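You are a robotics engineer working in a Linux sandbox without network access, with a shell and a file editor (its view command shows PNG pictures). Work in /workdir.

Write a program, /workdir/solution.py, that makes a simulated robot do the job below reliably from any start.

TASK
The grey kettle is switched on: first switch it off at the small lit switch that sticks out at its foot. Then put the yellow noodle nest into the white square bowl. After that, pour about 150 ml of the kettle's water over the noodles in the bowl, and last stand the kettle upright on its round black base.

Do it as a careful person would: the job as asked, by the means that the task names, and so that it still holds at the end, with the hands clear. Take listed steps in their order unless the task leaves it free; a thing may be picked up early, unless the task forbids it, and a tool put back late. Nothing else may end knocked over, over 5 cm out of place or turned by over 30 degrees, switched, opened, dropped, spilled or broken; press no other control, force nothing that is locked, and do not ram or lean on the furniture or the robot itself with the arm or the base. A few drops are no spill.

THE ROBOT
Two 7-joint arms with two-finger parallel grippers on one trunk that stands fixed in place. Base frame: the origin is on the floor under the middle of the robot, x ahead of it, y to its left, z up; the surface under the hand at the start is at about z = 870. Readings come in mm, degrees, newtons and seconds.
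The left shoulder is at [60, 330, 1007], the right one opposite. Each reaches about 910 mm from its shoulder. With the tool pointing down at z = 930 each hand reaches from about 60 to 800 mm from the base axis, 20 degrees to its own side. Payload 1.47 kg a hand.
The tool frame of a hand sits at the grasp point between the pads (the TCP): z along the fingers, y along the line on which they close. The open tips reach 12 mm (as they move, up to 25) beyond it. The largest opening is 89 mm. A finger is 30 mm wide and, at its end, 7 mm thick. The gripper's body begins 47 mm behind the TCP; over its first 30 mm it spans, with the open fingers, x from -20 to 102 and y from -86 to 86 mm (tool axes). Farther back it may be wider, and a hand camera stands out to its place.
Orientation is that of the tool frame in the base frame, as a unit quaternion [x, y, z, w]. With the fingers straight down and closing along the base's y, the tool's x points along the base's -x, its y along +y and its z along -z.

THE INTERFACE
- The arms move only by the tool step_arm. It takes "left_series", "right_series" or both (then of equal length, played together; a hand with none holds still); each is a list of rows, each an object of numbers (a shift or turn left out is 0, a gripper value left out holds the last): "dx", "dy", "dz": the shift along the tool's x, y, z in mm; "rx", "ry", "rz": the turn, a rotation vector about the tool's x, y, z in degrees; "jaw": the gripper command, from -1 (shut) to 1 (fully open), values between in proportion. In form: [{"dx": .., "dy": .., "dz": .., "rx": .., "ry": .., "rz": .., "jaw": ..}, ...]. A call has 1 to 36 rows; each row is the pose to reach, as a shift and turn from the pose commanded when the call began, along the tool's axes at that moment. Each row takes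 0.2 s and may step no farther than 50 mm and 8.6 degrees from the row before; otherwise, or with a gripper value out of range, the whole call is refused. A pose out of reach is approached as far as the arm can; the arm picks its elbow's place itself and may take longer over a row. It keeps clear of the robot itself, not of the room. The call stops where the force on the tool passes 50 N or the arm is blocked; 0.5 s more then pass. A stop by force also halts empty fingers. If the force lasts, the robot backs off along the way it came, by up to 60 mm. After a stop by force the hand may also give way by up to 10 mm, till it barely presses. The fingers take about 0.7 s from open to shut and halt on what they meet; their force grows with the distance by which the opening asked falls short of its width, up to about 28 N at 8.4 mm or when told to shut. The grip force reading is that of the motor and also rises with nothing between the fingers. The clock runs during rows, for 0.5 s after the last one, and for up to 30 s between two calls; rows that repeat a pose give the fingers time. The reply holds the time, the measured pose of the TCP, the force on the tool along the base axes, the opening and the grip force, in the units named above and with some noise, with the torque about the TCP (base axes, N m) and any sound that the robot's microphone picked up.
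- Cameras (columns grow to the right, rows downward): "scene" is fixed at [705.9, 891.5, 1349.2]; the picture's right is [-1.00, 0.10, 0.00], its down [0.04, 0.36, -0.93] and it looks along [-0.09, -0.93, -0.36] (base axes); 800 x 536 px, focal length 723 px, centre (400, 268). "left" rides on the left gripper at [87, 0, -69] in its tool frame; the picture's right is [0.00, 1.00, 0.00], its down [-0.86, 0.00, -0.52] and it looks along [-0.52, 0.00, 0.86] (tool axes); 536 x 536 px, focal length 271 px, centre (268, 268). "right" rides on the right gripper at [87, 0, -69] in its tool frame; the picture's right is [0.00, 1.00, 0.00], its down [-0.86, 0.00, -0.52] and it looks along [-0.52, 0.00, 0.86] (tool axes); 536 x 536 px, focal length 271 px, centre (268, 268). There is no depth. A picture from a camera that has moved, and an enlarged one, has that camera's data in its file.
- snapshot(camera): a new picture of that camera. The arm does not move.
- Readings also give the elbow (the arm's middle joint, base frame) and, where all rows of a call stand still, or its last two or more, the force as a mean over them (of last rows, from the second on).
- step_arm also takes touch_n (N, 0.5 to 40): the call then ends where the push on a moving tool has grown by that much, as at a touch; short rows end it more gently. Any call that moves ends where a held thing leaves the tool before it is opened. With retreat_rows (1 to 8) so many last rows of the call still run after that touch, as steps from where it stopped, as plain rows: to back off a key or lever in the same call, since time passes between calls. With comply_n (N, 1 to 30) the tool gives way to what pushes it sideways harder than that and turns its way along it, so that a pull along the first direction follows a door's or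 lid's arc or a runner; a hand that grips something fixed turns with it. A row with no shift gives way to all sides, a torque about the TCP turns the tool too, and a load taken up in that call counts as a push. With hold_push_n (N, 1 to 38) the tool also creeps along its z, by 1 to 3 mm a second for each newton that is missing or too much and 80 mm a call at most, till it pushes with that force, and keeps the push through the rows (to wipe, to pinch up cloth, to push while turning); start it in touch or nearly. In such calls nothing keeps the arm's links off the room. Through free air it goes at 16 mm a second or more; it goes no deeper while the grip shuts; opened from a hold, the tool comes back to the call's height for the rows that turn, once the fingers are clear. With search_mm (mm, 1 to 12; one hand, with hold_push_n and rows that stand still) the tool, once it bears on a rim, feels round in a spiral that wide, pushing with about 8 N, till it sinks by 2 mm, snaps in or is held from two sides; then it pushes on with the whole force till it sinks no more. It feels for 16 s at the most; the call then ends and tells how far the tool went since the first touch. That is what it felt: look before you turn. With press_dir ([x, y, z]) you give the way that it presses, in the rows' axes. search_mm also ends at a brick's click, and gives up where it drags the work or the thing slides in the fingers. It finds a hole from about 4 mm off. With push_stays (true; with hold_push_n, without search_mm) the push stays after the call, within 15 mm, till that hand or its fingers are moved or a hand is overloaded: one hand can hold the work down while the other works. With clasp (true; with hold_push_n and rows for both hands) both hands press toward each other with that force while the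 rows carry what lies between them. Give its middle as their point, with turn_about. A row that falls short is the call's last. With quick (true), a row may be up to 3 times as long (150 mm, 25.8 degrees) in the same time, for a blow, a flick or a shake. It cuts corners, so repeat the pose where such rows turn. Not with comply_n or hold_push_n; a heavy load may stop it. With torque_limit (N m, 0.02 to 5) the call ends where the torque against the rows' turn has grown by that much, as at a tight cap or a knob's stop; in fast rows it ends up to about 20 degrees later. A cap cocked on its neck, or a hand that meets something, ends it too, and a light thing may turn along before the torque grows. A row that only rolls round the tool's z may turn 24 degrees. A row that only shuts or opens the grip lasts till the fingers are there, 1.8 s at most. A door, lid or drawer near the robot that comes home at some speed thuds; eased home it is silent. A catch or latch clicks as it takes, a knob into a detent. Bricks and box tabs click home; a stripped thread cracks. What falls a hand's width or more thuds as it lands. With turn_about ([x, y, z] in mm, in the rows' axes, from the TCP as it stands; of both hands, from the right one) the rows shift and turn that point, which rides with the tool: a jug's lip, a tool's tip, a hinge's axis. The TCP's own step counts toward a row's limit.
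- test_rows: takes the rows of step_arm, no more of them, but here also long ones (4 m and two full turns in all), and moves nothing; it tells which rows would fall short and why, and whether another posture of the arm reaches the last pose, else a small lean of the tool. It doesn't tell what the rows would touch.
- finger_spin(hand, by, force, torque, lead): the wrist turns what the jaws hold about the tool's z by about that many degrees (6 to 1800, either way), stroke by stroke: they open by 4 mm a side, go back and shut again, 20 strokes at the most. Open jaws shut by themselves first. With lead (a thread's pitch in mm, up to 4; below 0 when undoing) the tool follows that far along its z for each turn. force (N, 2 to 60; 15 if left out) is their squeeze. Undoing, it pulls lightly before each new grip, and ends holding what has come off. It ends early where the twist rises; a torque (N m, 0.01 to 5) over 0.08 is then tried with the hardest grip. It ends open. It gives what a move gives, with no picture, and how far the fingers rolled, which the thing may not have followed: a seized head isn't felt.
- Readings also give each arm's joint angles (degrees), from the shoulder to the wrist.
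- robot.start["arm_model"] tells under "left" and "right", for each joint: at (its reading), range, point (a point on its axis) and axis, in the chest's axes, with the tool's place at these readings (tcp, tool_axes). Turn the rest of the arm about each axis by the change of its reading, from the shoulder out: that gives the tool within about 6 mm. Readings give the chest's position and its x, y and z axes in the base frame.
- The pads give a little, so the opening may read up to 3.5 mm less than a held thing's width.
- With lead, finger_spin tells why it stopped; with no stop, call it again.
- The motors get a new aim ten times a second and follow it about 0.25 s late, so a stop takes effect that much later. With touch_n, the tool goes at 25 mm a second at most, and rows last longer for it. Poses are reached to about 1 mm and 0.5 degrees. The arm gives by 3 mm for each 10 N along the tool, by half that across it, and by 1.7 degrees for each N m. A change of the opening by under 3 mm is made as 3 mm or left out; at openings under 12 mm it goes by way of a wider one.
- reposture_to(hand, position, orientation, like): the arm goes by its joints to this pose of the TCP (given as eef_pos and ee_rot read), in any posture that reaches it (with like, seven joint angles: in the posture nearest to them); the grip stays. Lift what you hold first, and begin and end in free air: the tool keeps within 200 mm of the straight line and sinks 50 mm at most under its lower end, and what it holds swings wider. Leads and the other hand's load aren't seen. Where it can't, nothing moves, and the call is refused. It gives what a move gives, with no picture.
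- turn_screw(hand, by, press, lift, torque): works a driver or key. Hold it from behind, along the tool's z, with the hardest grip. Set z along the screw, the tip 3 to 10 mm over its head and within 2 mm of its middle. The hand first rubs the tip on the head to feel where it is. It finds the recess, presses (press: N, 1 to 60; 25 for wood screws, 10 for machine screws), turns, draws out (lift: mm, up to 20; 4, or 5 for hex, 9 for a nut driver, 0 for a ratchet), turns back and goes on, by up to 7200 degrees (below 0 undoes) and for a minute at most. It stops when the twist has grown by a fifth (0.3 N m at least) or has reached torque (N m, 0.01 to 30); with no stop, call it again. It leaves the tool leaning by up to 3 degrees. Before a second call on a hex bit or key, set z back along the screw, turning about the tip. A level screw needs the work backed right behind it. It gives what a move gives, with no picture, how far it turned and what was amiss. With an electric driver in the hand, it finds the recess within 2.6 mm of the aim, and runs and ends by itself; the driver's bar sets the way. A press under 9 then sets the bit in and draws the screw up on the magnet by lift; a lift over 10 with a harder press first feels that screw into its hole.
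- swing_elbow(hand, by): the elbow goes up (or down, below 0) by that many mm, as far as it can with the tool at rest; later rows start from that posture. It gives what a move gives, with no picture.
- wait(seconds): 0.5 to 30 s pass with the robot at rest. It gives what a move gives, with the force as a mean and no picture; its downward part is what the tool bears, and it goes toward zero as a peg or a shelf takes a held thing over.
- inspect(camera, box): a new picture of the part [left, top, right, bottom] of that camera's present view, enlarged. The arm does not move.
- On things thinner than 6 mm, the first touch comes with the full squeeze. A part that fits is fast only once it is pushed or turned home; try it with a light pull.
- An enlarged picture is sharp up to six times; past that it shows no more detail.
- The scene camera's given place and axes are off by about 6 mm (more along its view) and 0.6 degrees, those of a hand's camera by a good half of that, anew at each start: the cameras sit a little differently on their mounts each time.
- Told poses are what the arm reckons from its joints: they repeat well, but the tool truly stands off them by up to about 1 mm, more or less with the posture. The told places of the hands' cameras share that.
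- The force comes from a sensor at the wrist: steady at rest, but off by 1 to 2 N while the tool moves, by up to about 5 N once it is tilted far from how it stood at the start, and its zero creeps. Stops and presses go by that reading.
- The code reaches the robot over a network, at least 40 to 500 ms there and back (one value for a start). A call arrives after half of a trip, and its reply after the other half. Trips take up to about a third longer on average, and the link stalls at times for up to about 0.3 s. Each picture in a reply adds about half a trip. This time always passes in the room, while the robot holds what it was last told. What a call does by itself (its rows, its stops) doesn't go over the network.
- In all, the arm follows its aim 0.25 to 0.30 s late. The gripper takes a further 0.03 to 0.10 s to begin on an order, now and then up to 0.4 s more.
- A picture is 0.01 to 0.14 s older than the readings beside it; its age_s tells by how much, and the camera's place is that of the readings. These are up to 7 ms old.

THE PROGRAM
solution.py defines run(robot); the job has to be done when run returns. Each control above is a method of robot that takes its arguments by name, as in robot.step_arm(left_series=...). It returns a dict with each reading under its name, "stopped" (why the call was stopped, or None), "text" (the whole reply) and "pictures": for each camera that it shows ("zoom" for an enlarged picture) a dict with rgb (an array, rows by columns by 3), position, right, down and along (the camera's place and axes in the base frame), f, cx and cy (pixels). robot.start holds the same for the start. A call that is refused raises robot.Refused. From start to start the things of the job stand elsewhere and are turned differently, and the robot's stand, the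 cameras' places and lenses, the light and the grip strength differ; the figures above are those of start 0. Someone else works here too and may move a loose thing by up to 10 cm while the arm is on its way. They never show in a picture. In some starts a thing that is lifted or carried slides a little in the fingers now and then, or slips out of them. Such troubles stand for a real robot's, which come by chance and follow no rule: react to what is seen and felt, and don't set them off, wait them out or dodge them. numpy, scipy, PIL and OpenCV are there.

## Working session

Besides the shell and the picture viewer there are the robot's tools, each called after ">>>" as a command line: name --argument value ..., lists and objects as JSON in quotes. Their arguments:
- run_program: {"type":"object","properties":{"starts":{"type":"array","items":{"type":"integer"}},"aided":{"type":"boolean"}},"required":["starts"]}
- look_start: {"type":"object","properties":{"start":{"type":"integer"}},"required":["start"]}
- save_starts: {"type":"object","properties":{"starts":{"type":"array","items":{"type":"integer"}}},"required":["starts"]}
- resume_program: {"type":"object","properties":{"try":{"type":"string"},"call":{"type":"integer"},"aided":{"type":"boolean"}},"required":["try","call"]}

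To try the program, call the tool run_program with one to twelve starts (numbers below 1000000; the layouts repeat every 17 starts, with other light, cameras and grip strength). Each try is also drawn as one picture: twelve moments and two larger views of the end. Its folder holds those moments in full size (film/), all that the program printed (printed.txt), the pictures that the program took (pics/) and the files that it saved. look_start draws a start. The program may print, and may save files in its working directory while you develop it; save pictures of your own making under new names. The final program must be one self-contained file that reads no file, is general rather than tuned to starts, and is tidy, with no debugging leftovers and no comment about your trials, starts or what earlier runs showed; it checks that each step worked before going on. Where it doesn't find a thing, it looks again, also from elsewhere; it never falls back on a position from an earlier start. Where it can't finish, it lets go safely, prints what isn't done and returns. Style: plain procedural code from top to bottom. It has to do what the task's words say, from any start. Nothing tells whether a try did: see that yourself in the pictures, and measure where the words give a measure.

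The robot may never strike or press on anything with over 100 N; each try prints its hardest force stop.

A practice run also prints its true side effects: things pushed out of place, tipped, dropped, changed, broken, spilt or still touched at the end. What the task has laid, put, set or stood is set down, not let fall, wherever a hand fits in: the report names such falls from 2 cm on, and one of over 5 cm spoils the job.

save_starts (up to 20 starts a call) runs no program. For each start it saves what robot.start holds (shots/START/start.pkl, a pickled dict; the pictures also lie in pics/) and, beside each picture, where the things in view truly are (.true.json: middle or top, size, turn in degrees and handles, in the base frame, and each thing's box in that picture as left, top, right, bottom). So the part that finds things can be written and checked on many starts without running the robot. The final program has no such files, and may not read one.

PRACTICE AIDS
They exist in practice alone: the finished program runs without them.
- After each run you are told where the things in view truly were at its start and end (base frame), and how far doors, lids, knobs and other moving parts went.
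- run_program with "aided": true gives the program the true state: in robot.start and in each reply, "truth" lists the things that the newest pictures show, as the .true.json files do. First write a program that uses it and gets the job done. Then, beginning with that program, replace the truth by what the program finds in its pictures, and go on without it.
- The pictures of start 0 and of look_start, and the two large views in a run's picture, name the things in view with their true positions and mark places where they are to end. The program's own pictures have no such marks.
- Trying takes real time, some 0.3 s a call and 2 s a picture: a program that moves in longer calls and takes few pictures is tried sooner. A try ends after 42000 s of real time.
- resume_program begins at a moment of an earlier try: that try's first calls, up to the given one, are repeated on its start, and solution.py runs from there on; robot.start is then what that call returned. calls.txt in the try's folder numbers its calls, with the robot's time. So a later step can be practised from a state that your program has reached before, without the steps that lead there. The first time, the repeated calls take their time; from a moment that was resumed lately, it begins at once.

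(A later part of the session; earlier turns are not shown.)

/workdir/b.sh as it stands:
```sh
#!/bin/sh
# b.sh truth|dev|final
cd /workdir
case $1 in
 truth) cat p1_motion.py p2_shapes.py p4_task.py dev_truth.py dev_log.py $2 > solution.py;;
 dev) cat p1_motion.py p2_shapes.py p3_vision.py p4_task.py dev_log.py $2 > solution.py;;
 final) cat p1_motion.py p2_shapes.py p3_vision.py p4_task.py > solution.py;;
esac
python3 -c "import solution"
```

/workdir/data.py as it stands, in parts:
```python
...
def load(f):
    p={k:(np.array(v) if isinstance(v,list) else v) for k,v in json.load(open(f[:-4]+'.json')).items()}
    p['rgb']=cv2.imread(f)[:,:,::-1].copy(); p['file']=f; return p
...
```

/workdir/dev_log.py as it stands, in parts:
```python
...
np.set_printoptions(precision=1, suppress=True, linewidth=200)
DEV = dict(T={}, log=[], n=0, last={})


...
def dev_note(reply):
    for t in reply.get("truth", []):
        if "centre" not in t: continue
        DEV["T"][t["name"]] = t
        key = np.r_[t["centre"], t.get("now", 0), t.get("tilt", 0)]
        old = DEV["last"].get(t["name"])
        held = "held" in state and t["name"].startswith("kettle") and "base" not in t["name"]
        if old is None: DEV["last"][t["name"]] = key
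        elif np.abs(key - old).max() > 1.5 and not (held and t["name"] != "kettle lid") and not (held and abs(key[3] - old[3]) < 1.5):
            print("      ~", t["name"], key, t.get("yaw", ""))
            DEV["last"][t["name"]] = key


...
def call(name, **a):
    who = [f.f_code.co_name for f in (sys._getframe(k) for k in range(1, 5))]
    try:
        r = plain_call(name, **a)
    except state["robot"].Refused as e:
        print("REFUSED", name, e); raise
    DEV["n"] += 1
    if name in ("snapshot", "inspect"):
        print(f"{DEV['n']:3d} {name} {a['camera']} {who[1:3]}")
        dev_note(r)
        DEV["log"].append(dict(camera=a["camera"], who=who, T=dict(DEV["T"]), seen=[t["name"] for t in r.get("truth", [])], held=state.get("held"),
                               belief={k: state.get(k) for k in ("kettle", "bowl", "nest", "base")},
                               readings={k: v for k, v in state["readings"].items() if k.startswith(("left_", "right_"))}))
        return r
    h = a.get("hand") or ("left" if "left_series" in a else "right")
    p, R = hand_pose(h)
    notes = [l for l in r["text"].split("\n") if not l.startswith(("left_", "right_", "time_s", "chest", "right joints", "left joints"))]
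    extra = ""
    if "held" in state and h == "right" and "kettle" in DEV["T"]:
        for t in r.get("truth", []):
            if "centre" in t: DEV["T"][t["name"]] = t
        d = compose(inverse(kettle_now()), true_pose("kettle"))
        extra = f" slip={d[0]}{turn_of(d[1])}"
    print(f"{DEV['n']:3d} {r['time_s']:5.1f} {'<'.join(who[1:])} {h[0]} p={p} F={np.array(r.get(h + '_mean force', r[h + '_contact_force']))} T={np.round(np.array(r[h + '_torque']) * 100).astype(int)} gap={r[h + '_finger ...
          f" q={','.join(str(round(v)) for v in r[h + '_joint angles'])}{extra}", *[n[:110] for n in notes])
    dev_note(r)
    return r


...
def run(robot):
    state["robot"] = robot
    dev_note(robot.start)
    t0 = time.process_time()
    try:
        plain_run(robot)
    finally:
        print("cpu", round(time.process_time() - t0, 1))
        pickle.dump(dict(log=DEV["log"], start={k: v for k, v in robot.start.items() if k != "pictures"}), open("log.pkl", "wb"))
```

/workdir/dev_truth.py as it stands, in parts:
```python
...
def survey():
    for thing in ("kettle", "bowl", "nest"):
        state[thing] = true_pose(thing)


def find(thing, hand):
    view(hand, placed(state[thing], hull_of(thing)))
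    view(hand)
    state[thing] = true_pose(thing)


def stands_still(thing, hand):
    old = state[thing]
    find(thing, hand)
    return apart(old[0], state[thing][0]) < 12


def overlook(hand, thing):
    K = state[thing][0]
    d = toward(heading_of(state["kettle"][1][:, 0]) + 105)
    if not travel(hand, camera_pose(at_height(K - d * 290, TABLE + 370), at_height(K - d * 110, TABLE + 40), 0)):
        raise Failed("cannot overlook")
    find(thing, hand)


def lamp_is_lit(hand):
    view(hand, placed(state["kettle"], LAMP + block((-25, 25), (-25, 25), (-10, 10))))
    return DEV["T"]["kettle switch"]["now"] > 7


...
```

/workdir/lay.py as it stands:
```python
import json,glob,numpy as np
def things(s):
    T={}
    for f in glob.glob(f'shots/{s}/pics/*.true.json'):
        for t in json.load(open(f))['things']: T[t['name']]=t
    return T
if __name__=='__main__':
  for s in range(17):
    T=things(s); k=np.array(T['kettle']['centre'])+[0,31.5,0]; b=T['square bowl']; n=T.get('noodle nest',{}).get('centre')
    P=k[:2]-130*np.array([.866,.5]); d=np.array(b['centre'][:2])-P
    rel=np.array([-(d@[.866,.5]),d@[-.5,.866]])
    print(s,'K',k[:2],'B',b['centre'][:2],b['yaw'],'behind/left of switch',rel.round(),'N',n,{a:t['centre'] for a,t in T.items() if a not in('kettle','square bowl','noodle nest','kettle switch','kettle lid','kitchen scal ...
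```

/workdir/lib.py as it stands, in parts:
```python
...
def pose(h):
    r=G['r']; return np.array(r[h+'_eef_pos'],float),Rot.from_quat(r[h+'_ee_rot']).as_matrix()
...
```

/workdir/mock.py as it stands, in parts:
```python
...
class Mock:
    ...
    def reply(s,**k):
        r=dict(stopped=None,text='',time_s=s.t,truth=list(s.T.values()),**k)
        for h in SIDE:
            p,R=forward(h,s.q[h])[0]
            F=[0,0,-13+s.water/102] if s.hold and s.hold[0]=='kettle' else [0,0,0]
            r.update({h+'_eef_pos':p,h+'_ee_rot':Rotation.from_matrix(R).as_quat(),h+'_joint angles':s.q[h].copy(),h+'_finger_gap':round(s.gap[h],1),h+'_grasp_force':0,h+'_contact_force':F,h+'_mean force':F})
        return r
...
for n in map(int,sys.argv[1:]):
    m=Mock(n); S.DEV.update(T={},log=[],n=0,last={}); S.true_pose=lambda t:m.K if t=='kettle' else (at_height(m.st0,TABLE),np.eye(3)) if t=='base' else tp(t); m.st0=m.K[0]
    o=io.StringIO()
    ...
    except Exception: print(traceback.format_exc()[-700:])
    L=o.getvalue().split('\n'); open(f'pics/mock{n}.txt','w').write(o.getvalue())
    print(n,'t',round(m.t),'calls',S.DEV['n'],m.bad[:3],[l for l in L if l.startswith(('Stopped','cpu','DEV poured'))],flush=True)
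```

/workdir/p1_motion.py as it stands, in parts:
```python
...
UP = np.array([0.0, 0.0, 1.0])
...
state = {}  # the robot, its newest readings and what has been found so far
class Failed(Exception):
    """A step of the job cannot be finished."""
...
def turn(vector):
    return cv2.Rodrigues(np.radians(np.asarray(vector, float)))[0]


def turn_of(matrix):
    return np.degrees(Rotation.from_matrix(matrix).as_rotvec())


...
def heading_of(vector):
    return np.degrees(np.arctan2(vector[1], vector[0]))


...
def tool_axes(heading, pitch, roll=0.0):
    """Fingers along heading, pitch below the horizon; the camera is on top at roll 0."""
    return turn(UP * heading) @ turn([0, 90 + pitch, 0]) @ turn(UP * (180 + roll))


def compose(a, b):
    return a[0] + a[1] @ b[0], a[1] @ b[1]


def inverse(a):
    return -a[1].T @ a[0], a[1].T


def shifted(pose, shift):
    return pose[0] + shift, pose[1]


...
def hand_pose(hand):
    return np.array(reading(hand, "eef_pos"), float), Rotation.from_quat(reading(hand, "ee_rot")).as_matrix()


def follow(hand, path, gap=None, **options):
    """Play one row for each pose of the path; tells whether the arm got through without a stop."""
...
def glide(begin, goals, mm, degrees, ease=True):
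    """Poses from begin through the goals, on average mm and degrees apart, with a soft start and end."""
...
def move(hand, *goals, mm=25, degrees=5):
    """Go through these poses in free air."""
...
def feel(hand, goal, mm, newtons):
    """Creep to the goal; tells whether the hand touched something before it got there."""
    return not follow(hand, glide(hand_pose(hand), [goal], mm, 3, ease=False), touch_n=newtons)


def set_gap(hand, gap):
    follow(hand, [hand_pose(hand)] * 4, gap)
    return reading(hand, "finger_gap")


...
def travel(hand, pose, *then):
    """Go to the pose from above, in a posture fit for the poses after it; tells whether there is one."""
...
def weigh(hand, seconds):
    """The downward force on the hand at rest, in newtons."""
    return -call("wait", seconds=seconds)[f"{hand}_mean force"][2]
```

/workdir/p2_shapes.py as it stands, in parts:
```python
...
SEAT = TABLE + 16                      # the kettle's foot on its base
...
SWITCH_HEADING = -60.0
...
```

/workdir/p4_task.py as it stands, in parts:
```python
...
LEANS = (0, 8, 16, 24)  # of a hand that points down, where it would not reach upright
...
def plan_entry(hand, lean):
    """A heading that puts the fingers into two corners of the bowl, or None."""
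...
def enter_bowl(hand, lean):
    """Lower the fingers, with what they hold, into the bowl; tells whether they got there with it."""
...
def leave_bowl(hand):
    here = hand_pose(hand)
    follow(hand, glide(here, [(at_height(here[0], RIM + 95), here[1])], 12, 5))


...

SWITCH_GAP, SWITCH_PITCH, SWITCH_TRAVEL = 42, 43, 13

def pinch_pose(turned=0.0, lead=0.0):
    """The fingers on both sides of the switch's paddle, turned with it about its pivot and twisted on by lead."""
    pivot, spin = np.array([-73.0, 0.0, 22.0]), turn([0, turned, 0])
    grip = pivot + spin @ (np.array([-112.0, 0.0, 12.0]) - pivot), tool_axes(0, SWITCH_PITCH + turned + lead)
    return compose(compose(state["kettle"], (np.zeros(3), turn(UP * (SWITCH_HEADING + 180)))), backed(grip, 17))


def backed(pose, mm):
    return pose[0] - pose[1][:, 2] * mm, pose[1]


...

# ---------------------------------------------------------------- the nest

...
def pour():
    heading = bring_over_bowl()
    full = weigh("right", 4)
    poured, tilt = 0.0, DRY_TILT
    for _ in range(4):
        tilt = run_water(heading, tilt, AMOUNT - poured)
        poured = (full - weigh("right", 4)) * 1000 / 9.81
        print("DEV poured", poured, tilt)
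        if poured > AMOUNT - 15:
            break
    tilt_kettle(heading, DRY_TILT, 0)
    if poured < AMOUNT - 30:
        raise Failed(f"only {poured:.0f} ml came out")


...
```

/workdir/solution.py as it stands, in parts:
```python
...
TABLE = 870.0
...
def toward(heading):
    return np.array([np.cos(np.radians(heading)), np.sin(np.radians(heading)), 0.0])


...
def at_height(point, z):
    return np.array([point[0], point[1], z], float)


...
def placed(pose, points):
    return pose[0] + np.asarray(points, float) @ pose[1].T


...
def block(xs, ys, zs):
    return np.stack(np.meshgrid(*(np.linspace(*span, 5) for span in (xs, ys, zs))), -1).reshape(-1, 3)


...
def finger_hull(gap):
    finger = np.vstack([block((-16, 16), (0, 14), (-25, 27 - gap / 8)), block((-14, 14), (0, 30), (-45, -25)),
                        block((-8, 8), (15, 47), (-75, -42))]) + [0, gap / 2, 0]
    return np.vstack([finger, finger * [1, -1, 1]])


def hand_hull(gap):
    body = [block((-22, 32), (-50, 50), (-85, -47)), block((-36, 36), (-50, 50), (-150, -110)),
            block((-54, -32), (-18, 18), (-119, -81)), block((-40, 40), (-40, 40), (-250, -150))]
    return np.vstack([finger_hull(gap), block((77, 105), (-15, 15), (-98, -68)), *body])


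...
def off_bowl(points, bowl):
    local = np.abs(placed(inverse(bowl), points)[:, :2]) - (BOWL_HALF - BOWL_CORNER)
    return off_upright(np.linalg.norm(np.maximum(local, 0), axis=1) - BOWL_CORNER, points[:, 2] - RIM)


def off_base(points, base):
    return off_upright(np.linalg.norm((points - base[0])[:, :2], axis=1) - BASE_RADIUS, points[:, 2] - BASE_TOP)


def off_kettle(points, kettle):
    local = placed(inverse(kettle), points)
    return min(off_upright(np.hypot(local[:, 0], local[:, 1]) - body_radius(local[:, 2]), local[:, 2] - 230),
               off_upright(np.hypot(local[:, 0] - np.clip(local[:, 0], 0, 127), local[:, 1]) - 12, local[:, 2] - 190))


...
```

View /workdir/start0/pics/000_scene.png

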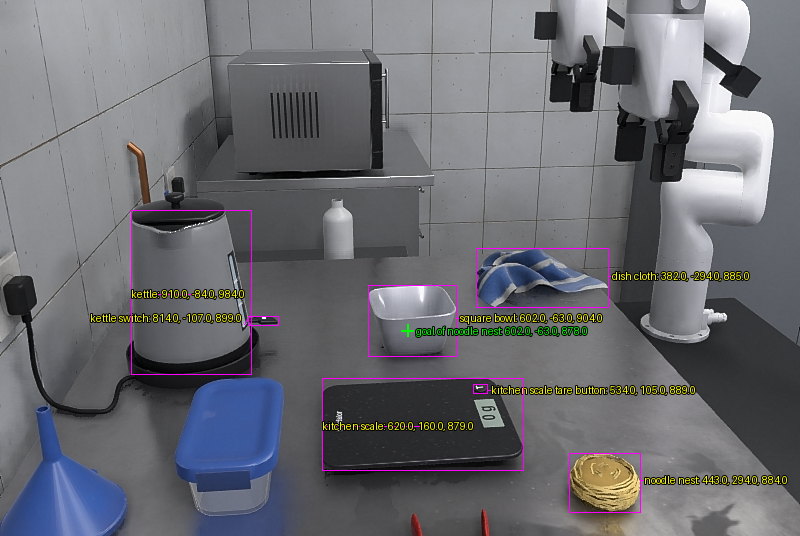

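```bash
cd /workdir && ls runs/013_start10 runs/013_start10/film; head -c 1500 runs/013_start10/calls.txt; for s in 2 29 0 3 8; do echo == $s; grep -E "~|flip_switch<|make_room" runs/013_start$s/printed.txt | cut -c1-150; done; python3 -c "
import pickle
s=pickle.load(open('shots/0/start.pkl','rb'));print(s['arm_model']['right']['range'],s['arm_model']['left']['range'])"
```

```text
runs/013_start10:
calls.txt
film
film.png
log.pkl
pics
printed.txt
solution.py

runs/013_start10/film:
00_0s.png
01_5s.png
02_12s.png
03_26s.png
04_31s.png
05_37s.png
06_42s.png
07_47s.png
08_53s.png
09_65s.png
10_70s.png
11_71s.png
1 4.9 s reposture_to
2 5.1 s inspect
3 5.5 s snapshot
4 5.8 s inspect
5 7.8 s step_arm
6 11.7 s step_arm
7 11.9 s inspect
8 12.3 s snapshot
9 14.2 s step_arm
10 14.4 s inspect
11 14.8 s snapshot
12 17.1 s step_arm
13 17.4 s inspect
14 17.7 s snapshot
15 19.6 s step_arm
16 19.9 s inspect
17 20.2 s snapshot
18 21.5 s step_arm
19 25.8 s step_arm
20 28.5 s step_arm
21 31.5 s step_arm
22 31.7 s inspect
23 32.1 s snapshot
24 33.9 s step_arm
25 36.4 s reposture_to
26 36.7 s inspect
27 37.0 s snapshot
28 37.4 s inspect
29 40.3 s reposture_to
30 41.8 s step_arm
31 43.6 s step_arm
32 43.8 s inspect
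33 44.2 s snapshot
34 44.6 s inspect
35 44.9 s snapshot
36 46.7 s step_arm
37 47.0 s inspect
38 47.3 s snapshot
39 50.6 s step_arm
40 52.6 s step_arm
41 53.7 s step_arm
42 54.8 s step_arm
43 56.0 s step_arm
44 57.1 s step_arm
45 58.3 s step_arm
46 59.5 s step_arm
47 60.6 s step_arm
48 62.8 s step_arm
49 65.3 s step_arm
50 67.2 s step_arm
51 69.8 s reposture_to
52 70.1 s inspect
53 70.4 s snapshot
54 70.8 s inspect
== 2
  5   7.8 follow<set_gap<make_room r p=[ 594.7  -73.5 1130.5] F=[-1.   0.3  0.6] T=[ -4  -2 -10] gap=66.0/0 q=19,-8,3,124,-57,7,61
  9  14.2 follow<enter_bowl<make_room r p=[ 605.9 -127.5  980.5] F=[0. 0. 0.] T=[ 1  0 -1] gap=66.0/0 q=19,22,2,86,-1,72,41
 14  22.9 follow<make_room<switch_off r p=[ 579.  -143.4  908.5] F=[0.9 0.2 0.6] T=[-1  2  0] gap=66.0/0 q=18,19,2,103,-1,59,40
      ~ square bowl [ 583. -143.  904.    0.    0.] 110.0
 15  25.8 follow<leave_bowl<make_room r p=[ 578.3 -144.1 1033.4] F=[ 0.   0.2 -0.1] T=[-2 -1 -1] gap=66.0/0 q=18,14,2,88,-1,78,40
 35  48.0 follow<flip_switch<switch_off r p=[751.8 -64.8 911.3] F=[-3.5 -1.9  1.3] T=[ 16 -12 -14] gap=26.0/28 q=21,36,3,95,36,6,-42
      ~ kettle switch [764.  -57.  900.   11.8   0. ] 
 36  49.1 follow<flip_switch<switch_off r p=[752.5 -64.5 911.8] F=[-3.6 -1.1  0.3] T=[ -4 -16  -4] gap=26.0/28 q=24,36,-3,93,32,12,-37
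 37  50.3 follow<flip_switch<switch_off r p=[752.8 -64.3 913.6] F=[-3.6 -1.6 -0.5] T=[ -1 -11   1] gap=26.0/28 q=27,36,-6,91,30,16,-33
 38  51.4 follow<flip_switch<switch_off r p=[753.  -64.1 914.9] F=[-2.9 -1.5 -2.7] T=[ -8   0 -25] gap=26.0/27 q=28,37,-8,90,28,19,-31
      ~ kettle switch [764.  -57.  901.   10.1   0. ] 
 39  52.6 follow<flip_switch<switch_off r p=[753.7 -64.1 917.1] F=[-4.9 -2.3 -3. ] T=[-30   5 -46] gap=26.0/28 q=28,37,-10,87,26,23,-29
      ~ kettle switch [764.  -57.  903.    7.9   0. ] 
 40  53.7 follow<flip_switch<switch_off r p=[753.7 -63.1 919. ] F=[-2.9 -1.5 -6.2] T=[-13  35 -14] gap=26.0/28 q=29,38,-11,85,25,27,-27
      ~ kettle switch [764.  -57.  904.    5.7   0. ] 
 41  54.9 follow<flip_switch<switch_off r p=[754.3 -63.8 923.7] F=[-4.3 -1.5 -4.5] T=[2 8 3] gap=26.0/28 q=30,38,-12,83,24,30,-26 heard: click
      ~ kettle switch [764. -57. 909.  -0.   0.] 
== 29
  5   6.5 follow<set_gap<make_room r p=[ 595.2 -122.5 1130.2] F=[-2.6  0.1 -2.4] T=[  8 -51  -8] gap=65.9/0 q=4,-12,13,132,-28,0,32
  9  11.8 follow<enter_bowl<make_room r p=[ 621.9 -158.5  981. ] F=[-0.1  0.1  0.2] T=[-1 -1  1] gap=65.9/0 q=17,23,0,85,0,72,2
 14  21.0 follow<make_room<switch_off r p=[ 570.2 -139.7  907.4] F=[1.2 0.  1.5] T=[-1  1 -2] gap=65.9/0 q=19,17,2,105,0,58,6
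      ~ square bowl [ 575. -141.  904.    0.    0.] 65.0
 15  23.8 follow<leave_bowl<make_room r p=[ 569.4 -139.6 1033.8] F=[-0.1  0.3  0.2] T=[-4 -1 -1] gap=65.9/0 q=19,13,2,90,0,77,6
 35  41.9 follow<flip_switch<switch_off r p=[ 752.4 -113.5  911.9] F=[-6.7  1.2 -0.2] T=[ 25 -40  -8] gap=25.9/28 q=18,33,2,97,50,9,-58
 36  42.9 follow<flip_switch<switch_off r p=[ 752.8 -113.3  914. ] F=[-7.7  0.7  1. ] T=[ 27 -37  12] gap=25.9/28 q=23,33,-5,96,44,14,-50
      ~ kettle switch [ 764.  -107.   900.    11.1    0. ] 
 37  43.9 follow<flip_switch<switch_off r p=[ 752.9 -113.2  915.6] F=[-7.3  0.6  2.1] T=[ 35 -29   9] gap=25.9/28 q=25,34,-8,95,41,17,-46
      ~ kettle switch [ 764.  -108.   902.     9.6    0. ] 
 38  45.0 follow<flip_switch<switch_off r p=[ 753.2 -112.8  917.6] F=[-7.9  0.4  3.9] T=[ 35 -25  -2] gap=25.9/28 q=27,34,-11,93,38,21,-42
      ~ kettle switch [ 764.  -108.   903.     7.3    0. ] 
 39  46.0 follow<flip_switch<switch_off r p=[ 753.5 -112.7  919. ] F=[-9.   0.6  5.1] T=[ 30 -24  23] gap=25.9/28 q=28,34,-13,92,36,23,-40
 40  47.0 follow<flip_switch<switch_off r p=[ 753.7 -112.4  921. ] F=[-9.   1.7  5.8] T=[ -9 -38 -10] gap=25.9/28 q=29,35,-15,89,33,28,-36
      ~ kettle switch [ 764.  -108.   905.     3.7    0. ] 
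 41  48.0 follow<flip_switch<switch_off r p=[ 754.4 -112.1  922. ] F=[-10.1   1.2   6.4] T=[ -2 -38  -7] gap=25.9/28 q=29,36,-16,87,31,30,-35
      ~ kettle switch [ 764.  -108.   907.     2.1    0. ] 
      ~ kettle switch [ 764. -108.  908.    0.    0.] 
== 0
 17  21.9 follow<flip_switch<switch_off r p=[ 802.  -115.3  911.1] F=[-1.9 -2.7 -2.2] T=[18 12 15] gap=26.0/28 q=17,42,-1,84,41,15,-49
      ~ kettle switch [ 814.  -107.   900.    11.2    0. ] 
 18  23.0 follow<flip_switch<switch_off r p=[ 802.5 -114.6  913.5] F=[-4.4 -3.5 -1.3] T=[16 23 -4] gap=26.0/28 q=20,42,-5,82,37,20,-44
      ~ kettle switch [ 814.  -107.   902.     8.5    0. ] 
 19  24.2 follow<flip_switch<switch_off r p=[ 802.6 -114.7  915.7] F=[-5.3 -3.5 -0.4] T=[  8  21 -14] gap=26.0/28 q=21,43,-8,80,35,23,-41
      ~ kettle switch [ 814.  -107.   904.     6.2    0. ] 
 20  25.3 follow<flip_switch<switch_off r p=[ 803.2 -114.3  917.4] F=[-8.3 -5.4  1. ] T=[26 30 21] gap=26.0/28 q=22,43,-10,78,33,27,-38
      ~ kettle switch [ 814.  -107.   905.     4.1    0. ] 
 21  26.5 follow<flip_switch<switch_off r p=[ 803.9 -114.1  919.3] F=[-6.6 -4.8  2.1] T=[24 33  9] gap=26.0/28 q=23,44,-11,75,31,30,-36
      ~ kettle switch [ 814.  -107.   907.     1.8    0. ] 
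 22  27.6 follow<flip_switch<switch_off r p=[ 804.2 -113.6  920.9] F=[-7.  -5.4  3.2] T=[36 23  8] gap=26.0/28 q=23,45,-12,73,30,33,-34 heard: click
      ~ kettle switch [ 814.  -107.   908.     0.1    0. ] 
== 3
 17  19.4 follow<flip_switch<switch_off r p=[ 751.9 -164.2  911.2] F=[-1.4 -1.1  0.1] T=[ 31 -14  11] gap=26.0/29 q=14,31,1,99,59,12,-69
      ~ kettle switch [ 764. -157.  900.   12.    0.] 
 18  20.4 follow<flip_switch<switch_off r p=[ 752.1 -163.9  914. ] F=[-3.8 -1.   2. ] T=[ 17 -18 -34] gap=26.0/28 q=19,31,-6,98,50,17,-59
      ~ kettle switch [ 764.  -157.   902.     9.1    0. ] 
 19  21.6 follow<flip_switch<switch_off r p=[ 752.4 -164.   915.6] F=[-7.9 -1.4  3. ] T=[  5 -26 -11] gap=26.0/28 q=21,31,-9,97,46,19,-55
 20  22.7 follow<flip_switch<switch_off r p=[ 752.9 -164.   916.6] F=[-11.2  -1.2   4.5] T=[  6 -31  -3] gap=26.0/28 q=22,32,-11,96,44,22,-52
      ~ kettle switch [ 764.  -157.   903.     6.7    0. ] 
 21  23.8 follow<flip_switch<switch_off r p=[ 753.3 -163.8  918.8] F=[-11.1  -1.2   5.1] T=[ 23 -19 -22] gap=26.0/28 q=24,32,-14,94,40,26,-47
      ~ kettle switch [ 764.  -158.   905.     4.5    0. ] 
 22  24.9 follow<flip_switch<switch_off r p=[ 753.8 -163.7  919.8] F=[-9.9 -0.9  5.2] T=[ 32  -2 -20] gap=26.0/28 q=25,33,-15,92,38,28,-45
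 23  26.0 follow<flip_switch<switch_off r p=[ 754.5 -163.5  921.8] F=[-10.7  -1.1   4.9] T=[ 25   4 -12] gap=26.0/28 q=26,34,-17,90,35,32,-42
      ~ kettle switch [ 764.  -158.   907.     1.1    0. ] 
== 8
 17  18.7 follow<flip_switch<switch_off r p=[751.7 -13.7 910.7] F=[-3.3  0.4  0.6] T=[ 6 -8 19] gap=26.0/28 q=28,39,-3,90,30,7,-31
 18  19.7 follow<flip_switch<switch_off r p=[752.1 -13.4 912.3] F=[-5.6 -0.1  0.3] T=[ 10 -18  -7] gap=26.0/28 q=31,40,-7,88,28,13,-27
 19  20.9 follow<flip_switch<switch_off r p=[753.2 -13.4 912.9] F=[-4.4  0.2 -1.4] T=[-19  -9 -20] gap=26.0/28 q=32,40,-9,85,26,18,-25
 20  21.9 follow<flip_switch<switch_off r p=[753.9 -14.1 914. ] F=[-2.6  0.  -5. ] T=[-6  1 20] gap=26.0/27 q=33,41,-10,84,25,20,-24
 21  22.9 follow<flip_switch<switch_off r p=[754.  -12.5 918.2] F=[-2.8  0.  -5.2] T=[-8  5 11] gap=26.0/28 q=34,41,-12,82,24,24,-21
      ~ kettle switch [765.   -7.  903.   11.5   0. ] 
      ~ kettle [862.  17. 985.   0.   1.] -90.0
      ~ kettle lid [ 864.   45. 1086.   -0.    0.] 
 22  24.1 follow<flip_switch<switch_off r p=[754.3 -12.3 920.1] F=[-2.6 -0.8 -6.2] T=[-10  28   4] gap=26.0/28 q=34,42,-13,78,22,29,-20
      ~ kettle switch [765.   -7.  905.    8.8   0. ] 
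 23  25.1 follow<flip_switch<switch_off r p=[755.5 -12.7 924.9] F=[ 0.6  0.8 -6.5] T=[-2 27  1] gap=26.0/28 q=34,42,-14,76,21,32,-19
      ~ kettle switch [766.   -8.  909.    9.3   0. ] 
      ~ kettle [865.  18. 987.   0.   2.] -90.0
      ~ kettle lid [ 869.   48. 1088.   -0.    0.] 
      ~ kettle switch [764.  -8. 908.   0.   0.] 
      ~ kettle [861.  16. 984.   0.   0.] -90.0
      ~ kettle lid [ 861.   44. 1085.   -0.    0.] 
[[-175.0, 175.0], [-116.0, 118.0], [-175.0, 175.0], [-3.0, 181.0], [-175.0, 175.0], [-95.0, 178.0], [-175.0, 175.0]] [[-175.0, 175.0], [-116.0, 118.0], [-175.0, 175.0], [-3.0, 181.0], [-175.0, 175.0], [-95.0, 178.0], [-175.0, 175.0]]
```

```bash
cd /workdir && python3 - <<'E'
import re
s=open('dev_log.py').read()
s=s.replace('''DEV = dict(T={}, log=[], n=0, last={})
''','''DEV = dict(T={}, log=[], n=0, last={}, lines=[])


def dlog(*a):
    DEV["lines"].append(" ".join(str(x) for x in a))
''')
s=s.replace('print("      ~"','dlog("      ~"').replace('print(f"{DEV[\'n\']:3d}','dlog(f"{DEV[\'n\']:3d}').replace('print("REFUSED"','dlog("REFUSED"')
s=s.replace('''        pickle.dump(''','''        open("dev.txt", "w").write("\\n".join(DEV["lines"]) + "\\n")
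        pickle.dump(''')
open('dev_log.py','w').write(s)
s=open('p4_task.py').read()
s=s.replace('print("DEV','dlog("DEV')
open('p4_task.py','w').write(s)
s=open('mock.py').read()
s=s.replace("h+'_mean force':F}","h+'_mean force':F,h+'_torque':[0,0,0]}").replace("last={});","last={},lines=[]);").replace("L=o.getvalue().split('\\n'); open(f'pics/mock{n}.txt','w').write(o.getvalue())","L=o.getvalue().split('\\n')+S.DEV['lines']; open(f'pics/mock{n}.txt','w').write('\\n'.join(L))")
open('mock.py','w').write(s)
E
cat > x3.py <<'E'


def sw(r, z, pitch):
    return compose(compose(state["kettle"], (np.zeros(3), turn(UP * (SWITCH_HEADING + 180)))), (np.array([-r, 0, z - SEAT]), tool_axes(0, pitch)))


def twist(depth, pitch, lead):
    h = "right"
    grip = backed(sw(112, 898, pitch), depth)
    move(h, backed(grip, 50)); set_gap(h, 42)
    feel(h, grip, 5, 4); set_gap(h, 0)
    here = hand_pose(h)
    pivot = sw(73, 908, 0)[0]; axis = here[1][:, 1] * np.sign(here[1][:, 1] @ sw(0, 0, 0)[1] @ [0, 1, 0])
    axis = turn(UP * (heading_of(state["kettle"][1][:, 0]) + SWITCH_HEADING + 180)) @ [0, 1, 0]
    g = here[0] + here[1][:, 2] * depth
    def at(t):
        S = turn(axis * t); R = turn(axis * (t + lead * min(1, t / 4))) @ here[1]
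        return pivot + S @ (g - pivot) - R[:, 2] * depth, R
    out = []
    for t in range(2, 15, 2):
        last = at(t - 2); d = compose(inverse(last), at(t))
        row = dict(zip(("dx", "dy", "dz", "rx", "ry", "rz"), map(float, np.r_[d[0], turn_of(d[1])])))
        r = call("step_arm", right_series=[row] * 2)
        F = np.array(r["right_contact_force"]); T = np.array(r["right_torque"])
        out.append(f"{DEV['T']['kettle switch']['now']:.0f}/{F @ np.cross(axis, UP):.0f},{F[2]:.0f},{T @ axis * 100:.0f}")
        if "click" in r["text"]: break
    set_gap(h, 42)
    print("twist", depth, pitch, lead, *out, "->", DEV["T"]["kettle switch"]["now"])
    move(h, backed(hand_pose(h), 45))


def press():
    h = "right"
    set_gap(h, 0)
    move(h, sw(125.4, 955, 43)); move(h, sw(125.4, 943, 43))
    f0 = weigh(h, 0.5); out = []
    for k in range(22):
        d = hand_pose(h)[1].T @ (-UP * 0.8)
        r = call("step_arm", right_series=[dict(dx=float(d[0]), dy=float(d[1]), dz=float(d[2]))] * 1)
        out.append(f"{DEV['T']['kettle switch']['now']:.0f}/{r['right_contact_force'][2] + f0:.1f}")
        if DEV["T"]["kettle switch"]["now"] > 12: break
    print("press", *out[-12:])
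    move(h, sw(135, 955, 43))


def plain_run(robot):
    state.update(robot=robot, readings=robot.start, model=robot.start["arm_model"], chest=np.array(robot.start["chest position"]))
    survey()
    wide = shifted(backed(pinch_pose(), 110), UP * 40)
    travel("right", wide, pinch_pose(), pinch_pose(13))
    set_gap("right", 42)
    twist(10, 43, 3)
    if DEV["T"]["kettle switch"]["now"] < 7:
        press()
        twist(17, 43, 3)
E
./b.sh truth x3.py
```

```text
(no output)
```

>>> run_program --starts '[8,3,9,11]' --aided true

```text
start 8: the program ran to its end; ended at 59 s after 48 calls; force stops 0; side effects: none; picture: runs/014_start8/film.png
truly, at the start (base frame, mm): kettle switch middle [764.0, -7.0, 899.0], turned to 14.0 degrees (shut 0.0, open 14.0); noodle nest middle [331.0, 110.0, 884.0], turned 107.0 degrees; square bowl middle [510.0, -173.0, 904.0], turned -132.0 degrees; kettle middle [860.0, 17.0, 984.0], turned -90.0 degrees; dish cloth middle [333.0, -194.0, 885.0], its own corners [[401.0, -81.0, 871.0], [404.0, -230.0, 874.0], [295.0, -287.0, 872.0], [184.0, -152.0, 866.0]], 40% lying open; kitchen scale tare button middle [484.0, 205.0, 889.0], slid to -0.0 (shut 0.0, open 2.0)
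truly, at the end (base frame, mm): kettle switch middle [764.0, -8.0, 908.0], turned to 0.0 degrees (shut 0.0, open 14.0); noodle nest middle [331.0, 110.0, 884.0], turned 107.0 degrees; square bowl middle [510.0, -173.0, 904.0], turned -132.0 degrees; kettle middle [860.0, 16.0, 984.0], turned -90.0 degrees; kettle base middle [860.0, 48.0, 881.0], turned -90.0 degrees; kettle lid middle [861.0, 44.0, 1085.0], turned to -0.0 degrees (shut 0.0, open 82.0); kettle base cord middle [987.0, 158.0, 898.0]; kitchen scale middle [570.0, 260.0, 879.0], turned -90.0 degrees; lid middle [770.0, 320.0, 929.0], turned -90.0 degrees; kitchen scale tare button middle [484.0, 205.0, 889.0], slid to -0.0 (shut 0.0, open 2.0); food box middle [770.0, 320.0, 900.0], turned -90.0 degrees; kettle base plug middle [1038.0, 160.0, 1020.0], turned -90.0 degrees; dish cloth middle [333.0, -194.0, 885.0], its own corners [[401.0, -81.0, 871.0], [404.0, -230.0, 874.0], [295.0, -287.0, 872.0], [184.0, -152.0, 866.0]], 40% lying open
truly, parts that move: kettle switch turns from 0 (shut) to 14 (open) degrees: 14 at the start, 0 to 14 on the way, 0 at the end; kitchen scale tare button slides from 0 (shut) to 2 (open) mm: -0 at the start, -0 to -0 on the way, -0 at the end; kettle lid turns from 0 (shut) to 82 (open) degrees: -0 at the start, -0 to -0 on the way, -0 at the end
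twist 10 43 3 11/0,2,-18 8/-1,3,-19 6/-0,4,-9 4/0,4,-0 2/2,4,10 0/2,4,-14 -> 0.0
press 0/-0.0 0/0.7 0/1.6 0/3.0 0/3.0 0/4.0 1/4.8 1/4.9 1/5.9 1/6.8 1/6.8 14/-0.1
twist 17 43 3 14/0,-0,-5 14/0,-1,-4 12/-1,-2,-7 10/-0,-2,5 8/0,-3,13 6/-0,-2,22 3/1,-1,21 -> 0.0
cpu 0.3

start 3: the program ran to its end; ended at 60 s after 45 calls; force stops 0; side effects: none; picture: runs/014_start3/film.png
truly, at the start (base frame, mm): kettle switch middle [764.0, -157.0, 899.0], turned to 14.0 degrees (shut 0.0, open 14.0); noodle nest middle [376.0, 50.0, 884.0], turned -86.0 degrees; square bowl middle [460.0, -82.0, 904.0], turned 170.0 degrees; kettle middle [860.0, -134.0, 984.0], turned -90.0 degrees; kitchen scale tare button middle [484.0, 55.0, 889.0], slid to -0.0 (shut 0.0, open 2.0); kitchen scale middle [570.0, 110.0, 879.0], turned -90.0 degrees; dish cloth middle [332.0, -344.0, 885.0], its own corners [[401.0, -231.0, 871.0], [404.0, -380.0, 874.0], [295.0, -437.0, 872.0], [184.0, -302.0, 866.0]], 40% lying open
truly, at the end (base frame, mm): kettle switch middle [764.0, -158.0, 908.0], turned to 0.0 degrees (shut 0.0, open 14.0); noodle nest middle [376.0, 50.0, 884.0], turned -86.0 degrees; square bowl middle [460.0, -82.0, 904.0], turned 170.0 degrees; kettle middle [860.0, -134.0, 984.0], turned -90.0 degrees; kettle base middle [860.0, -102.0, 881.0], turned -90.0 degrees; kettle lid middle [861.0, -106.0, 1085.0], turned to -0.0 degrees (shut 0.0, open 82.0); kitchen scale tare button middle [484.0, 55.0, 889.0], slid to -0.0 (shut 0.0, open 2.0); kettle base cord middle [987.0, 8.0, 898.0]; kitchen scale middle [570.0, 110.0, 879.0], turned -90.0 degrees; lid middle [770.0, 170.0, 929.0], turned -90.0 degrees; food box middle [770.0, 170.0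, 900.0], turned -90.0 degrees; kettle base plug middle [1038.0, 10.0, 1020.0], turned -90.0 degrees; dish cloth middle [332.0, -344.0, 885.0], its own corners [[401.0, -231.0, 871.0], [404.0, -380.0, 874.0], [295.0, -437.0, 872.0], [184.0, -302.0, 866.0]], 40% lying open
truly, parts that move: kettle switch turns from 0 (shut) to 14 (open) degrees: 14 at the start, 0 to 14 on the way, 0 at the end; kitchen scale tare button slides from 0 (shut) to 2 (open) mm: -0 at the start, -0 to -0 on the way, -0 at the end; kettle lid turns from 0 (shut) to 82 (open) degrees: -0 at the start, -0 to -0 on the way, -0 at the end
twist 10 43 3 11/-0,-0,-21 8/-2,1,-20 6/-5,2,-25 4/-5,2,-6 2/-2,2,-12 0/0,3,-21 -> 0.0
press 0/0.1 0/0.0 0/-0.1 0/0.8 0/1.4 0/2.3 1/3.2 3/2.1 5/1.5 7/0.4 6/0.6 14/0.1
twist 17 43 3 11/0,0,-22 8/-2,2,-22 7/-1,2,-28 5/-0,3,-22 3/-0,3,-23 0/1,3,-14 -> 0.0
cpu 0.3

start 9: the program ran to its end; ended at 66 s after 46 calls; force stops 0; side effects: none; picture: runs/014_start9/film.png
truly, at the start (base frame, mm): kettle switch middle [764.0, -7.0, 899.0], turned to 14.0 degrees (shut 0.0, open 14.0); noodle nest middle [272.0, 41.0, 884.0], turned 121.0 degrees; square bowl middle [521.0, -77.0, 904.0], turned 159.0 degrees; kettle middle [860.0, 17.0, 984.0], turned -90.0 degrees; kitchen scale tare button middle [484.0, 205.0, 889.0], slid to -0.0 (shut 0.0, open 2.0); dish cloth middle [333.0, -194.0, 885.0], its own corners [[401.0, -81.0, 871.0], [404.0, -230.0, 874.0], [295.0, -287.0, 872.0], [184.0, -152.0, 866.0]], 40% lying open; kitchen scale middle [570.0, 260.0, 879.0], turned -90.0 degrees
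truly, at the end (base frame, mm): kettle switch middle [763.0, -7.0, 908.0], turned to 0.0 degrees (shut 0.0, open 14.0); noodle nest middle [272.0, 41.0, 884.0], turned 121.0 degrees; square bowl middle [521.0, -77.0, 904.0], turned 159.0 degrees; kettle middle [860.0, 17.0, 984.0], turned -90.0 degrees; kettle base middle [860.0, 48.0, 881.0], turned -90.0 degrees; kettle lid middle [860.0, 45.0, 1085.0], turned to -0.0 degrees (shut 0.0, open 82.0); kitchen scale tare button middle [484.0, 205.0, 889.0], slid to -0.0 (shut 0.0, open 2.0); kettle base cord middle [987.0, 158.0, 898.0]; kitchen scale middle [570.0, 260.0, 879.0], turned -90.0 degrees; lid middle [770.0, 320.0, 929.0], turned -90.0 degrees; food box middle [770.0, 320.0, 900.0], turned -90.0 degrees; kettle base plug middle [1038.0, 160.0, 1020.0], turned -90.0 degrees; dish cloth middle [333.0, -194.0, 885.0], its own corners [[401.0, -81.0, 871.0], [404.0, -230.0, 874.0], [295.0, -287.0, 872.0], [184.0, -152.0, 866.0]], 40% lying open
truly, parts that move: kettle switch turns from 0 (shut) to 14 (open) degrees: 14 at the start, 0 to 14 on the way, 0 at the end; kitchen scale tare button slides from 0 (shut) to 2 (open) mm: -0 at the start, -0 to -0 on the way, -0 at the end; kettle lid turns from 0 (shut) to 82 (open) degrees: -0 at the start, -0 to -0 on the way, -0 at the end
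twist 10 43 3 11/-2,1,-18 8/-1,2,-12 5/-1,3,-13 3/0,3,3 1/0,4,-0 0/1,3,-23 -> 0.0
press 0/-0.6 0/-0.3 0/-0.5 0/0.2 0/1.2 0/2.5 0/2.7 1/3.5 1/4.3 1/4.3 7/0.4 14/-0.3
twist 17 43 3 12/-2,-0,-20 9/-2,1,-11 7/-2,1,-11 5/-1,2,-6 3/-1,2,-3 1/-0,3,-1 -> 0.0
cpu 0.3

start 11: the program ran to its end; ended at 54 s after 45 calls; force stops 0; side effects: none; picture: runs/014_start11/film.png
truly, at the start (base frame, mm): kettle switch middle [764.0, -7.0, 899.0], turned to 14.0 degrees (shut 0.0, open 14.0); noodle nest middle [383.0, 101.0, 884.0], turned 29.0 degrees; square bowl middle [503.0, -62.0, 904.0], turned 173.0 degrees; kettle middle [860.0, 16.0, 984.0], turned -90.0 degrees; dish cloth middle [332.0, -194.0, 885.0], its own corners [[401.0, -81.0, 871.0], [404.0, -230.0, 874.0], [295.0, -287.0, 872.0], [184.0, -152.0, 866.0]], 40% lying open; kitchen scale tare button middle [484.0, 205.0, 889.0], slid to -0.0 (shut 0.0, open 2.0); kitchen scale middle [570.0, 260.0, 879.0], turned -90.0 degrees
truly, at the end (base frame, mm): kettle switch middle [764.0, -8.0, 908.0], turned to 0.0 degrees (shut 0.0, open 14.0); noodle nest middle [383.0, 101.0, 884.0], turned 29.0 degrees; square bowl middle [503.0, -62.0, 904.0], turned 173.0 degrees; kettle middle [860.0, 16.0, 984.0], turned -90.0 degrees; kettle base middle [860.0, 48.0, 881.0], turned -90.0 degrees; kettle lid middle [861.0, 44.0, 1085.0], turned to -0.0 degrees (shut 0.0, open 82.0); kettle base cord middle [987.0, 158.0, 898.0]; kitchen scale middle [570.0, 260.0, 879.0], turned -90.0 degrees; kitchen scale tare button middle [484.0, 205.0, 889.0], slid to -0.0 (shut 0.0, open 2.0); lid middle [770.0, 320.0, 929.0], turned -90.0 degrees; food box middle [770.0, 320.0, 900.0], turned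 -90.0 degrees; kettle base plug middle [1038.0, 160.0, 1020.0], turned -90.0 degrees; dish cloth middle [332.0, -194.0, 885.0], its own corners [[401.0, -81.0, 871.0], [404.0, -230.0, 874.0], [295.0, -287.0, 872.0], [184.0, -152.0, 866.0]], 40% lying open
truly, parts that move: kettle switch turns from 0 (shut) to 14 (open) degrees: 14 at the start, 0 to 14 on the way, 0 at the end; kitchen scale tare button slides from 0 (shut) to 2 (open) mm: -0 at the start, -0 to -0 on the way, -0 at the end; kettle lid turns from 0 (shut) to 82 (open) degrees: -0 at the start, -0 to -0 on the way, -0 at the end
twist 10 43 3 11/0,-1,-11 8/0,1,-5 6/1,2,2 4/1,3,8 1/3,3,16 -> 0.0
press 0/-0.2 0/-0.2 0/-0.1 0/-0.3 0/0.9 0/2.4 0/2.8 1/3.6 1/4.6 1/4.6 1/5.1 14/0.1
twist 17 43 3 12/-0,-2,0 8/-0,-0,2 6/1,0,6 4/1,1,10 2/2,2,15 0/-1,2,0 -> 0.0
cpu 0.3
```

```bash
cd /workdir
cat > x4.py <<'E'


def plain_run(robot):
    state.update(robot=robot, readings=robot.start, model=pickle.load(open("/workdir/shots/10/start.pkl", "rb"))["arm_model"] if 0 else None, chest=np.array([0.2, 0.1, 1007]))
    here = hand_pose("right")
    follow("right", glide(here, [shifted(here, np.array([36.0, 21.0, 0]))], 4, 3), touch_n=10)
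    here = hand_pose("right")
    follow("right", glide(here, [shifted(here, np.array([-4.0, -2.0, 0]))], 4, 3))
    leave_bowl("right")
E
./b.sh truth x4.py
```

```text
(no output)
```

>>> resume_program --try "013_start10" --call 20 --aided true

```text
start 10: the program ran to its end; ended at 36 s after 3 calls; force stops 0; side effects: none; picture: runs/015_start10/film.png
truly, at the start (base frame, mm): kettle switch middle [764.0, -57.0, 899.0], turned to 14.0 degrees (shut 0.0, open 14.0); noodle nest middle [348.0, 64.0, 884.0], turned 147.0 degrees; square bowl middle [644.0, -59.0, 904.0], turned -62.0 degrees; kettle middle [860.0, -34.0, 984.0], turned -90.0 degrees; dish cloth middle [332.0, -244.0, 885.0], its own corners [[401.0, -131.0, 871.0], [404.0, -280.0, 874.0], [295.0, -337.0, 872.0], [184.0, -202.0, 866.0]], 40% lying open; kitchen scale tare button middle [484.0, 155.0, 889.0], slid to -0.0 (shut 0.0, open 2.0)
truly, at the end (base frame, mm): kettle switch middle [764.0, -57.0, 899.0], turned to 14.0 degrees (shut 0.0, open 14.0); noodle nest middle [348.0, 64.0, 884.0], turned 147.0 degrees; square bowl middle [602.0, -113.0, 904.0], turned -72.0 degrees; kettle middle [860.0, -34.0, 984.0], turned -90.0 degrees; kettle lid middle [861.0, -6.0, 1085.0], turned to -0.0 degrees (shut 0.0, open 82.0); kettle base middle [860.0, -2.0, 881.0], turned -90.0 degrees; kitchen scale tare button middle [484.0, 155.0, 889.0], slid to -0.0 (shut 0.0, open 2.0); dish cloth middle [332.0, -244.0, 885.0], its own corners [[401.0, -131.0, 871.0], [404.0, -280.0, 874.0], [295.0, -337.0, 872.0], [184.0, -202.0, 866.0]], 40% lying open; kitchen scale middle [570.0, 210.0, 879.0], turned -90.0 degrees; lid middle [770.0, 270.0, 929.0], turned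 -90.0 degrees; food box middle [770.0, 270.0, 900.0], turned -90.0 degrees
truly, parts that move: kettle switch turns from 0 (shut) to 14 (open) degrees: 14 at the start, 14 to 14 on the way, 14 at the end; kitchen scale tare button slides from 0 (shut) to 2 (open) mm: -0 at the start, -0 to -0 on the way, -0 at the end; kettle lid turns from 0 (shut) to 82 (open) degrees: -0 at the start, -0 to -0 on the way, -0 at the end
cpu 0.0
```

```bash
cd /workdir
cat > t.py <<'E'
from solution import *
from lay import things
def sw(r,z,pitch): return compose(compose(state["kettle"], (np.zeros(3), turn(UP * (SWITCH_HEADING + 180)))), (np.array([-r, 0, z - SEAT]), tool_axes(0, pitch)))
for r,z,depth in ((112,898,11),(114,898,11),(114,898,13)):
  print(r,z,depth)
  for pitch in (43,47,50,53):
    out=[]
    for s in (10,12,2,5,7,6,13,1):
        T=things(s); state['kettle']=(at_height(np.array(T['kettle']['centre'])+[0,31.5,0],SEAT),turn(UP*-90)); b=T['square bowl']; B=(at_height(b['centre'],TABLE),turn(UP*b['yaw']))
        g=backed(sw(r,z,pitch),depth)
        room=lambda B:off_bowl(np.vstack([placed(backed(g,m),hand_hull(42)) for m in (0,10,20)]),B)
        sh=min((mm for mm in range(0,120,2) for side in (0,-25,25,-50,50) if room(shifted(B,toward(-150+side)*mm))>10))
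        out.append(f"{s}:{room(B):.0f}/{sh}")
    e=backed(sw(r+1,z+7,pitch+13),depth); H=placed(e,hand_hull(26))
    F=placed(g,finger_hull(26))
    print('  ',pitch,*out,'cam',round(off_kettle(placed(e,block((77,105),(-15,15),(-98,-68))),state['kettle']),1),'base',round(off_base(F,state['kettle']),1),'low',round(F[:,2].min()))
E
python3 t.py
```

```text
112 898 11
   43 10:0/58 12:0/52 2:0/26 5:3/12 7:19/0 6:28/0 13:28/0 1:57/0 cam 4.9 base 8.6 low 878
   47 10:0/52 12:0/46 2:3/14 5:12/0 7:26/0 6:33/0 13:32/0 1:61/0 cam 0.0 base 7.2 low 878
   50 10:0/44 12:0/40 2:6/6 5:17/0 7:32/0 6:38/0 13:35/0 1:64/0 cam 0.0 base 6.3 low 878
   53 10:0/38 12:0/34 2:11/0 5:23/0 7:37/0 6:43/0 13:37/0 1:68/0 cam 0.0 base 5.3 low 878
114 898 11
   43 10:0/60 12:0/52 2:0/28 5:2/14 7:18/0 6:28/0 13:27/0 1:56/0 cam 6.9 base 9.5 low 878
   47 10:0/54 12:0/46 2:1/16 5:10/2 7:25/0 6:33/0 13:31/0 1:61/0 cam 0.0 base 8.3 low 878
   50 10:0/48 12:0/42 2:4/8 5:15/0 7:30/0 6:38/0 13:34/0 1:64/0 cam 0.0 base 7.4 low 878
   53 10:0/42 12:0/36 2:10/2 5:21/0 7:36/0 6:43/0 13:36/0 1:67/0 cam 0.0 base 6.7 low 878
114 898 13
   43 10:0/60 12:0/52 2:0/26 5:3/12 7:18/0 6:29/0 13:27/0 1:56/0 cam 8.1 base 11.5 low 879
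   47 10:0/52 12:0/46 2:0/16 5:9/2 7:25/0 6:34/0 13:31/0 1:61/0 cam 0.0 base 10.3 low 879
   50 10:0/48 12:0/42 2:4/8 5:15/0 7:30/0 6:39/0 13:34/0 1:64/0 cam 0.0 base 9.4 low 879
   53 10:0/40 12:2/36 2:10/0 5:21/0 7:36/0 6:44/0 13:36/0 1:68/0 cam 0.0 base 8.6 low 880
```

```bash
cd /workdir && python3 - <<'E'
s=open('p4_task.py').read()
a=s.index('SWITCH_GAP, SWITCH_PITCH'); b=s.index('# ---------------------------------------------------------------- the nest')
new='''SWITCH_GAP, SWITCH_PITCH, SWITCH_TRAVEL = 42, 43, 11


def pinch_pose(turned=0.0):
    """The fingers on both sides of the switch's paddle, turned with it about its pivot and twisted a little ahead."""
    pivot, spin = np.array([-73.0, 0.0, 22.0]), turn([0, turned, 0])
    grip = (pivot + spin @ (np.array([-113.0, 0.0, 12.0]) - pivot),
            tool_axes(0, SWITCH_PITCH + turned + min(3, 0.75 * turned)))
    return compose(compose(state["kettle"], (np.zeros(3), turn(UP * (SWITCH_HEADING + 180)))), backed(grip, 11))


def backed(pose, mm):
    return pose[0] - pose[1][:, 2] * mm, pose[1]


def room_at_switch(bowl):
    return off_bowl(np.vstack([placed(backed(pinch_pose(), mm), hand_hull(SWITCH_GAP)) for mm in (0, 10, 20)]), bowl)


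def way_from_switch():
    """The shortest shift of the bowl that leaves room for the hand at the switch."""
    behind = heading_of(state["kettle"][1][:, 0]) + SWITCH_HEADING
    shifts = (toward(behind + side) * mm for mm in range(0, 300, 4) for side in (0, -25, 25, -50))
    return next(shift for shift in shifts if room_at_switch(shifted(state["bowl"], shift)) > 14)


def slide_bowl(way):
    """Slide the bowl by way() with the fingers in two of its corners; gives how far it went."""
    hand, play = "right", 5
    lean = next((lean for lean in LEANS if plan_entry(hand, lean) is not None), None)
    if lean is None:
        raise Failed("the hand cannot reach into the bowl")
    set_gap(hand, 66)
    if not enter_bowl(hand, lean):
        return np.zeros(3)
    before, shift, inside = state["bowl"][0], way(), shifted(hand_pose(hand), UP * 3)
    push = shift + toward(heading_of(shift)) * play * np.any(shift)
    follow(hand, glide(inside, [shifted(inside, push), shifted(inside, shift)], 4, 3), touch_n=10)
    leave_bowl(hand)
    state["bowl"] = shifted(state["bowl"], shift)
    find("bowl", hand)
    return state["bowl"][0] - before


def flip_switch(hand):
    """Pinch the paddle and twist it up; lifting it alone would tip the kettle."""
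    wide = shifted(backed(pinch_pose(), 115), UP * 40)
    if not travel(hand, wide, pinch_pose(), pinch_pose(SWITCH_TRAVEL)):
        raise Failed("the switch is out of reach")
    set_gap(hand, SWITCH_GAP)
    if not stands_still("kettle", hand) or not stands_still("bowl", hand) or room_at_switch(state["bowl"]) < 5:
        return
    move(hand, backed(pinch_pose(), 60))
    if stands_still("kettle", hand):
        move(hand, backed(pinch_pose(), 50), mm=10)
        if not feel(hand, pinch_pose(), 5, 4) and set_gap(hand, 0) > 20:
            offset = compose(hand_pose(hand), inverse(pinch_pose()))
            follow(hand, [compose(offset, pinch_pose(turned)) for turned in np.linspace(1, SWITCH_TRAVEL, 10)])
        set_gap(hand, SWITCH_GAP)
    move(hand, backed(hand_pose(hand), 50), wide, mm=15)


def switch_off():
    slid = np.zeros(3)
    for _ in range(8):
        overlook("right", "kettle")
        if not lamp_is_lit("right"):
            break
        if room_at_switch(state["bowl"]) < 7:
            slid += slide_bowl(way_from_switch)
        else:
            flip_switch("right")
    else:
        raise Failed("the kettle's lamp stays lit")
    for _ in range(3):
        if np.linalg.norm(slid) > 10:
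            slid += slide_bowl(lambda: -slid)


'''
open('p4_task.py','w').write(s[:a]+new+s[b:])
E
./b.sh truth && python3 mock.py 0 3 8 13 14
```

```text
0 t 72 calls 64 [] ["Stopped: the kettle's handle is out of reach. Not done: lift the kettle, pour the water, stand the kettle on its base.", 'cpu 3.9']
3 t 193 calls 154 [] ['cpu 4.5', 'DEV poured 143.9178070186967 81.0']
8 t 72 calls 64 [] ["Stopped: the kettle's handle is out of reach. Not done: lift the kettle, pour the water, stand the kettle on its base.", 'cpu 2.4']
13 t 188 calls 152 [] ['cpu 5.5', 'DEV poured 143.89160277647414 81.0']
14 t 188 calls 152 [] ['cpu 5.3', 'DEV poured 143.89853815084692 81.0']
```

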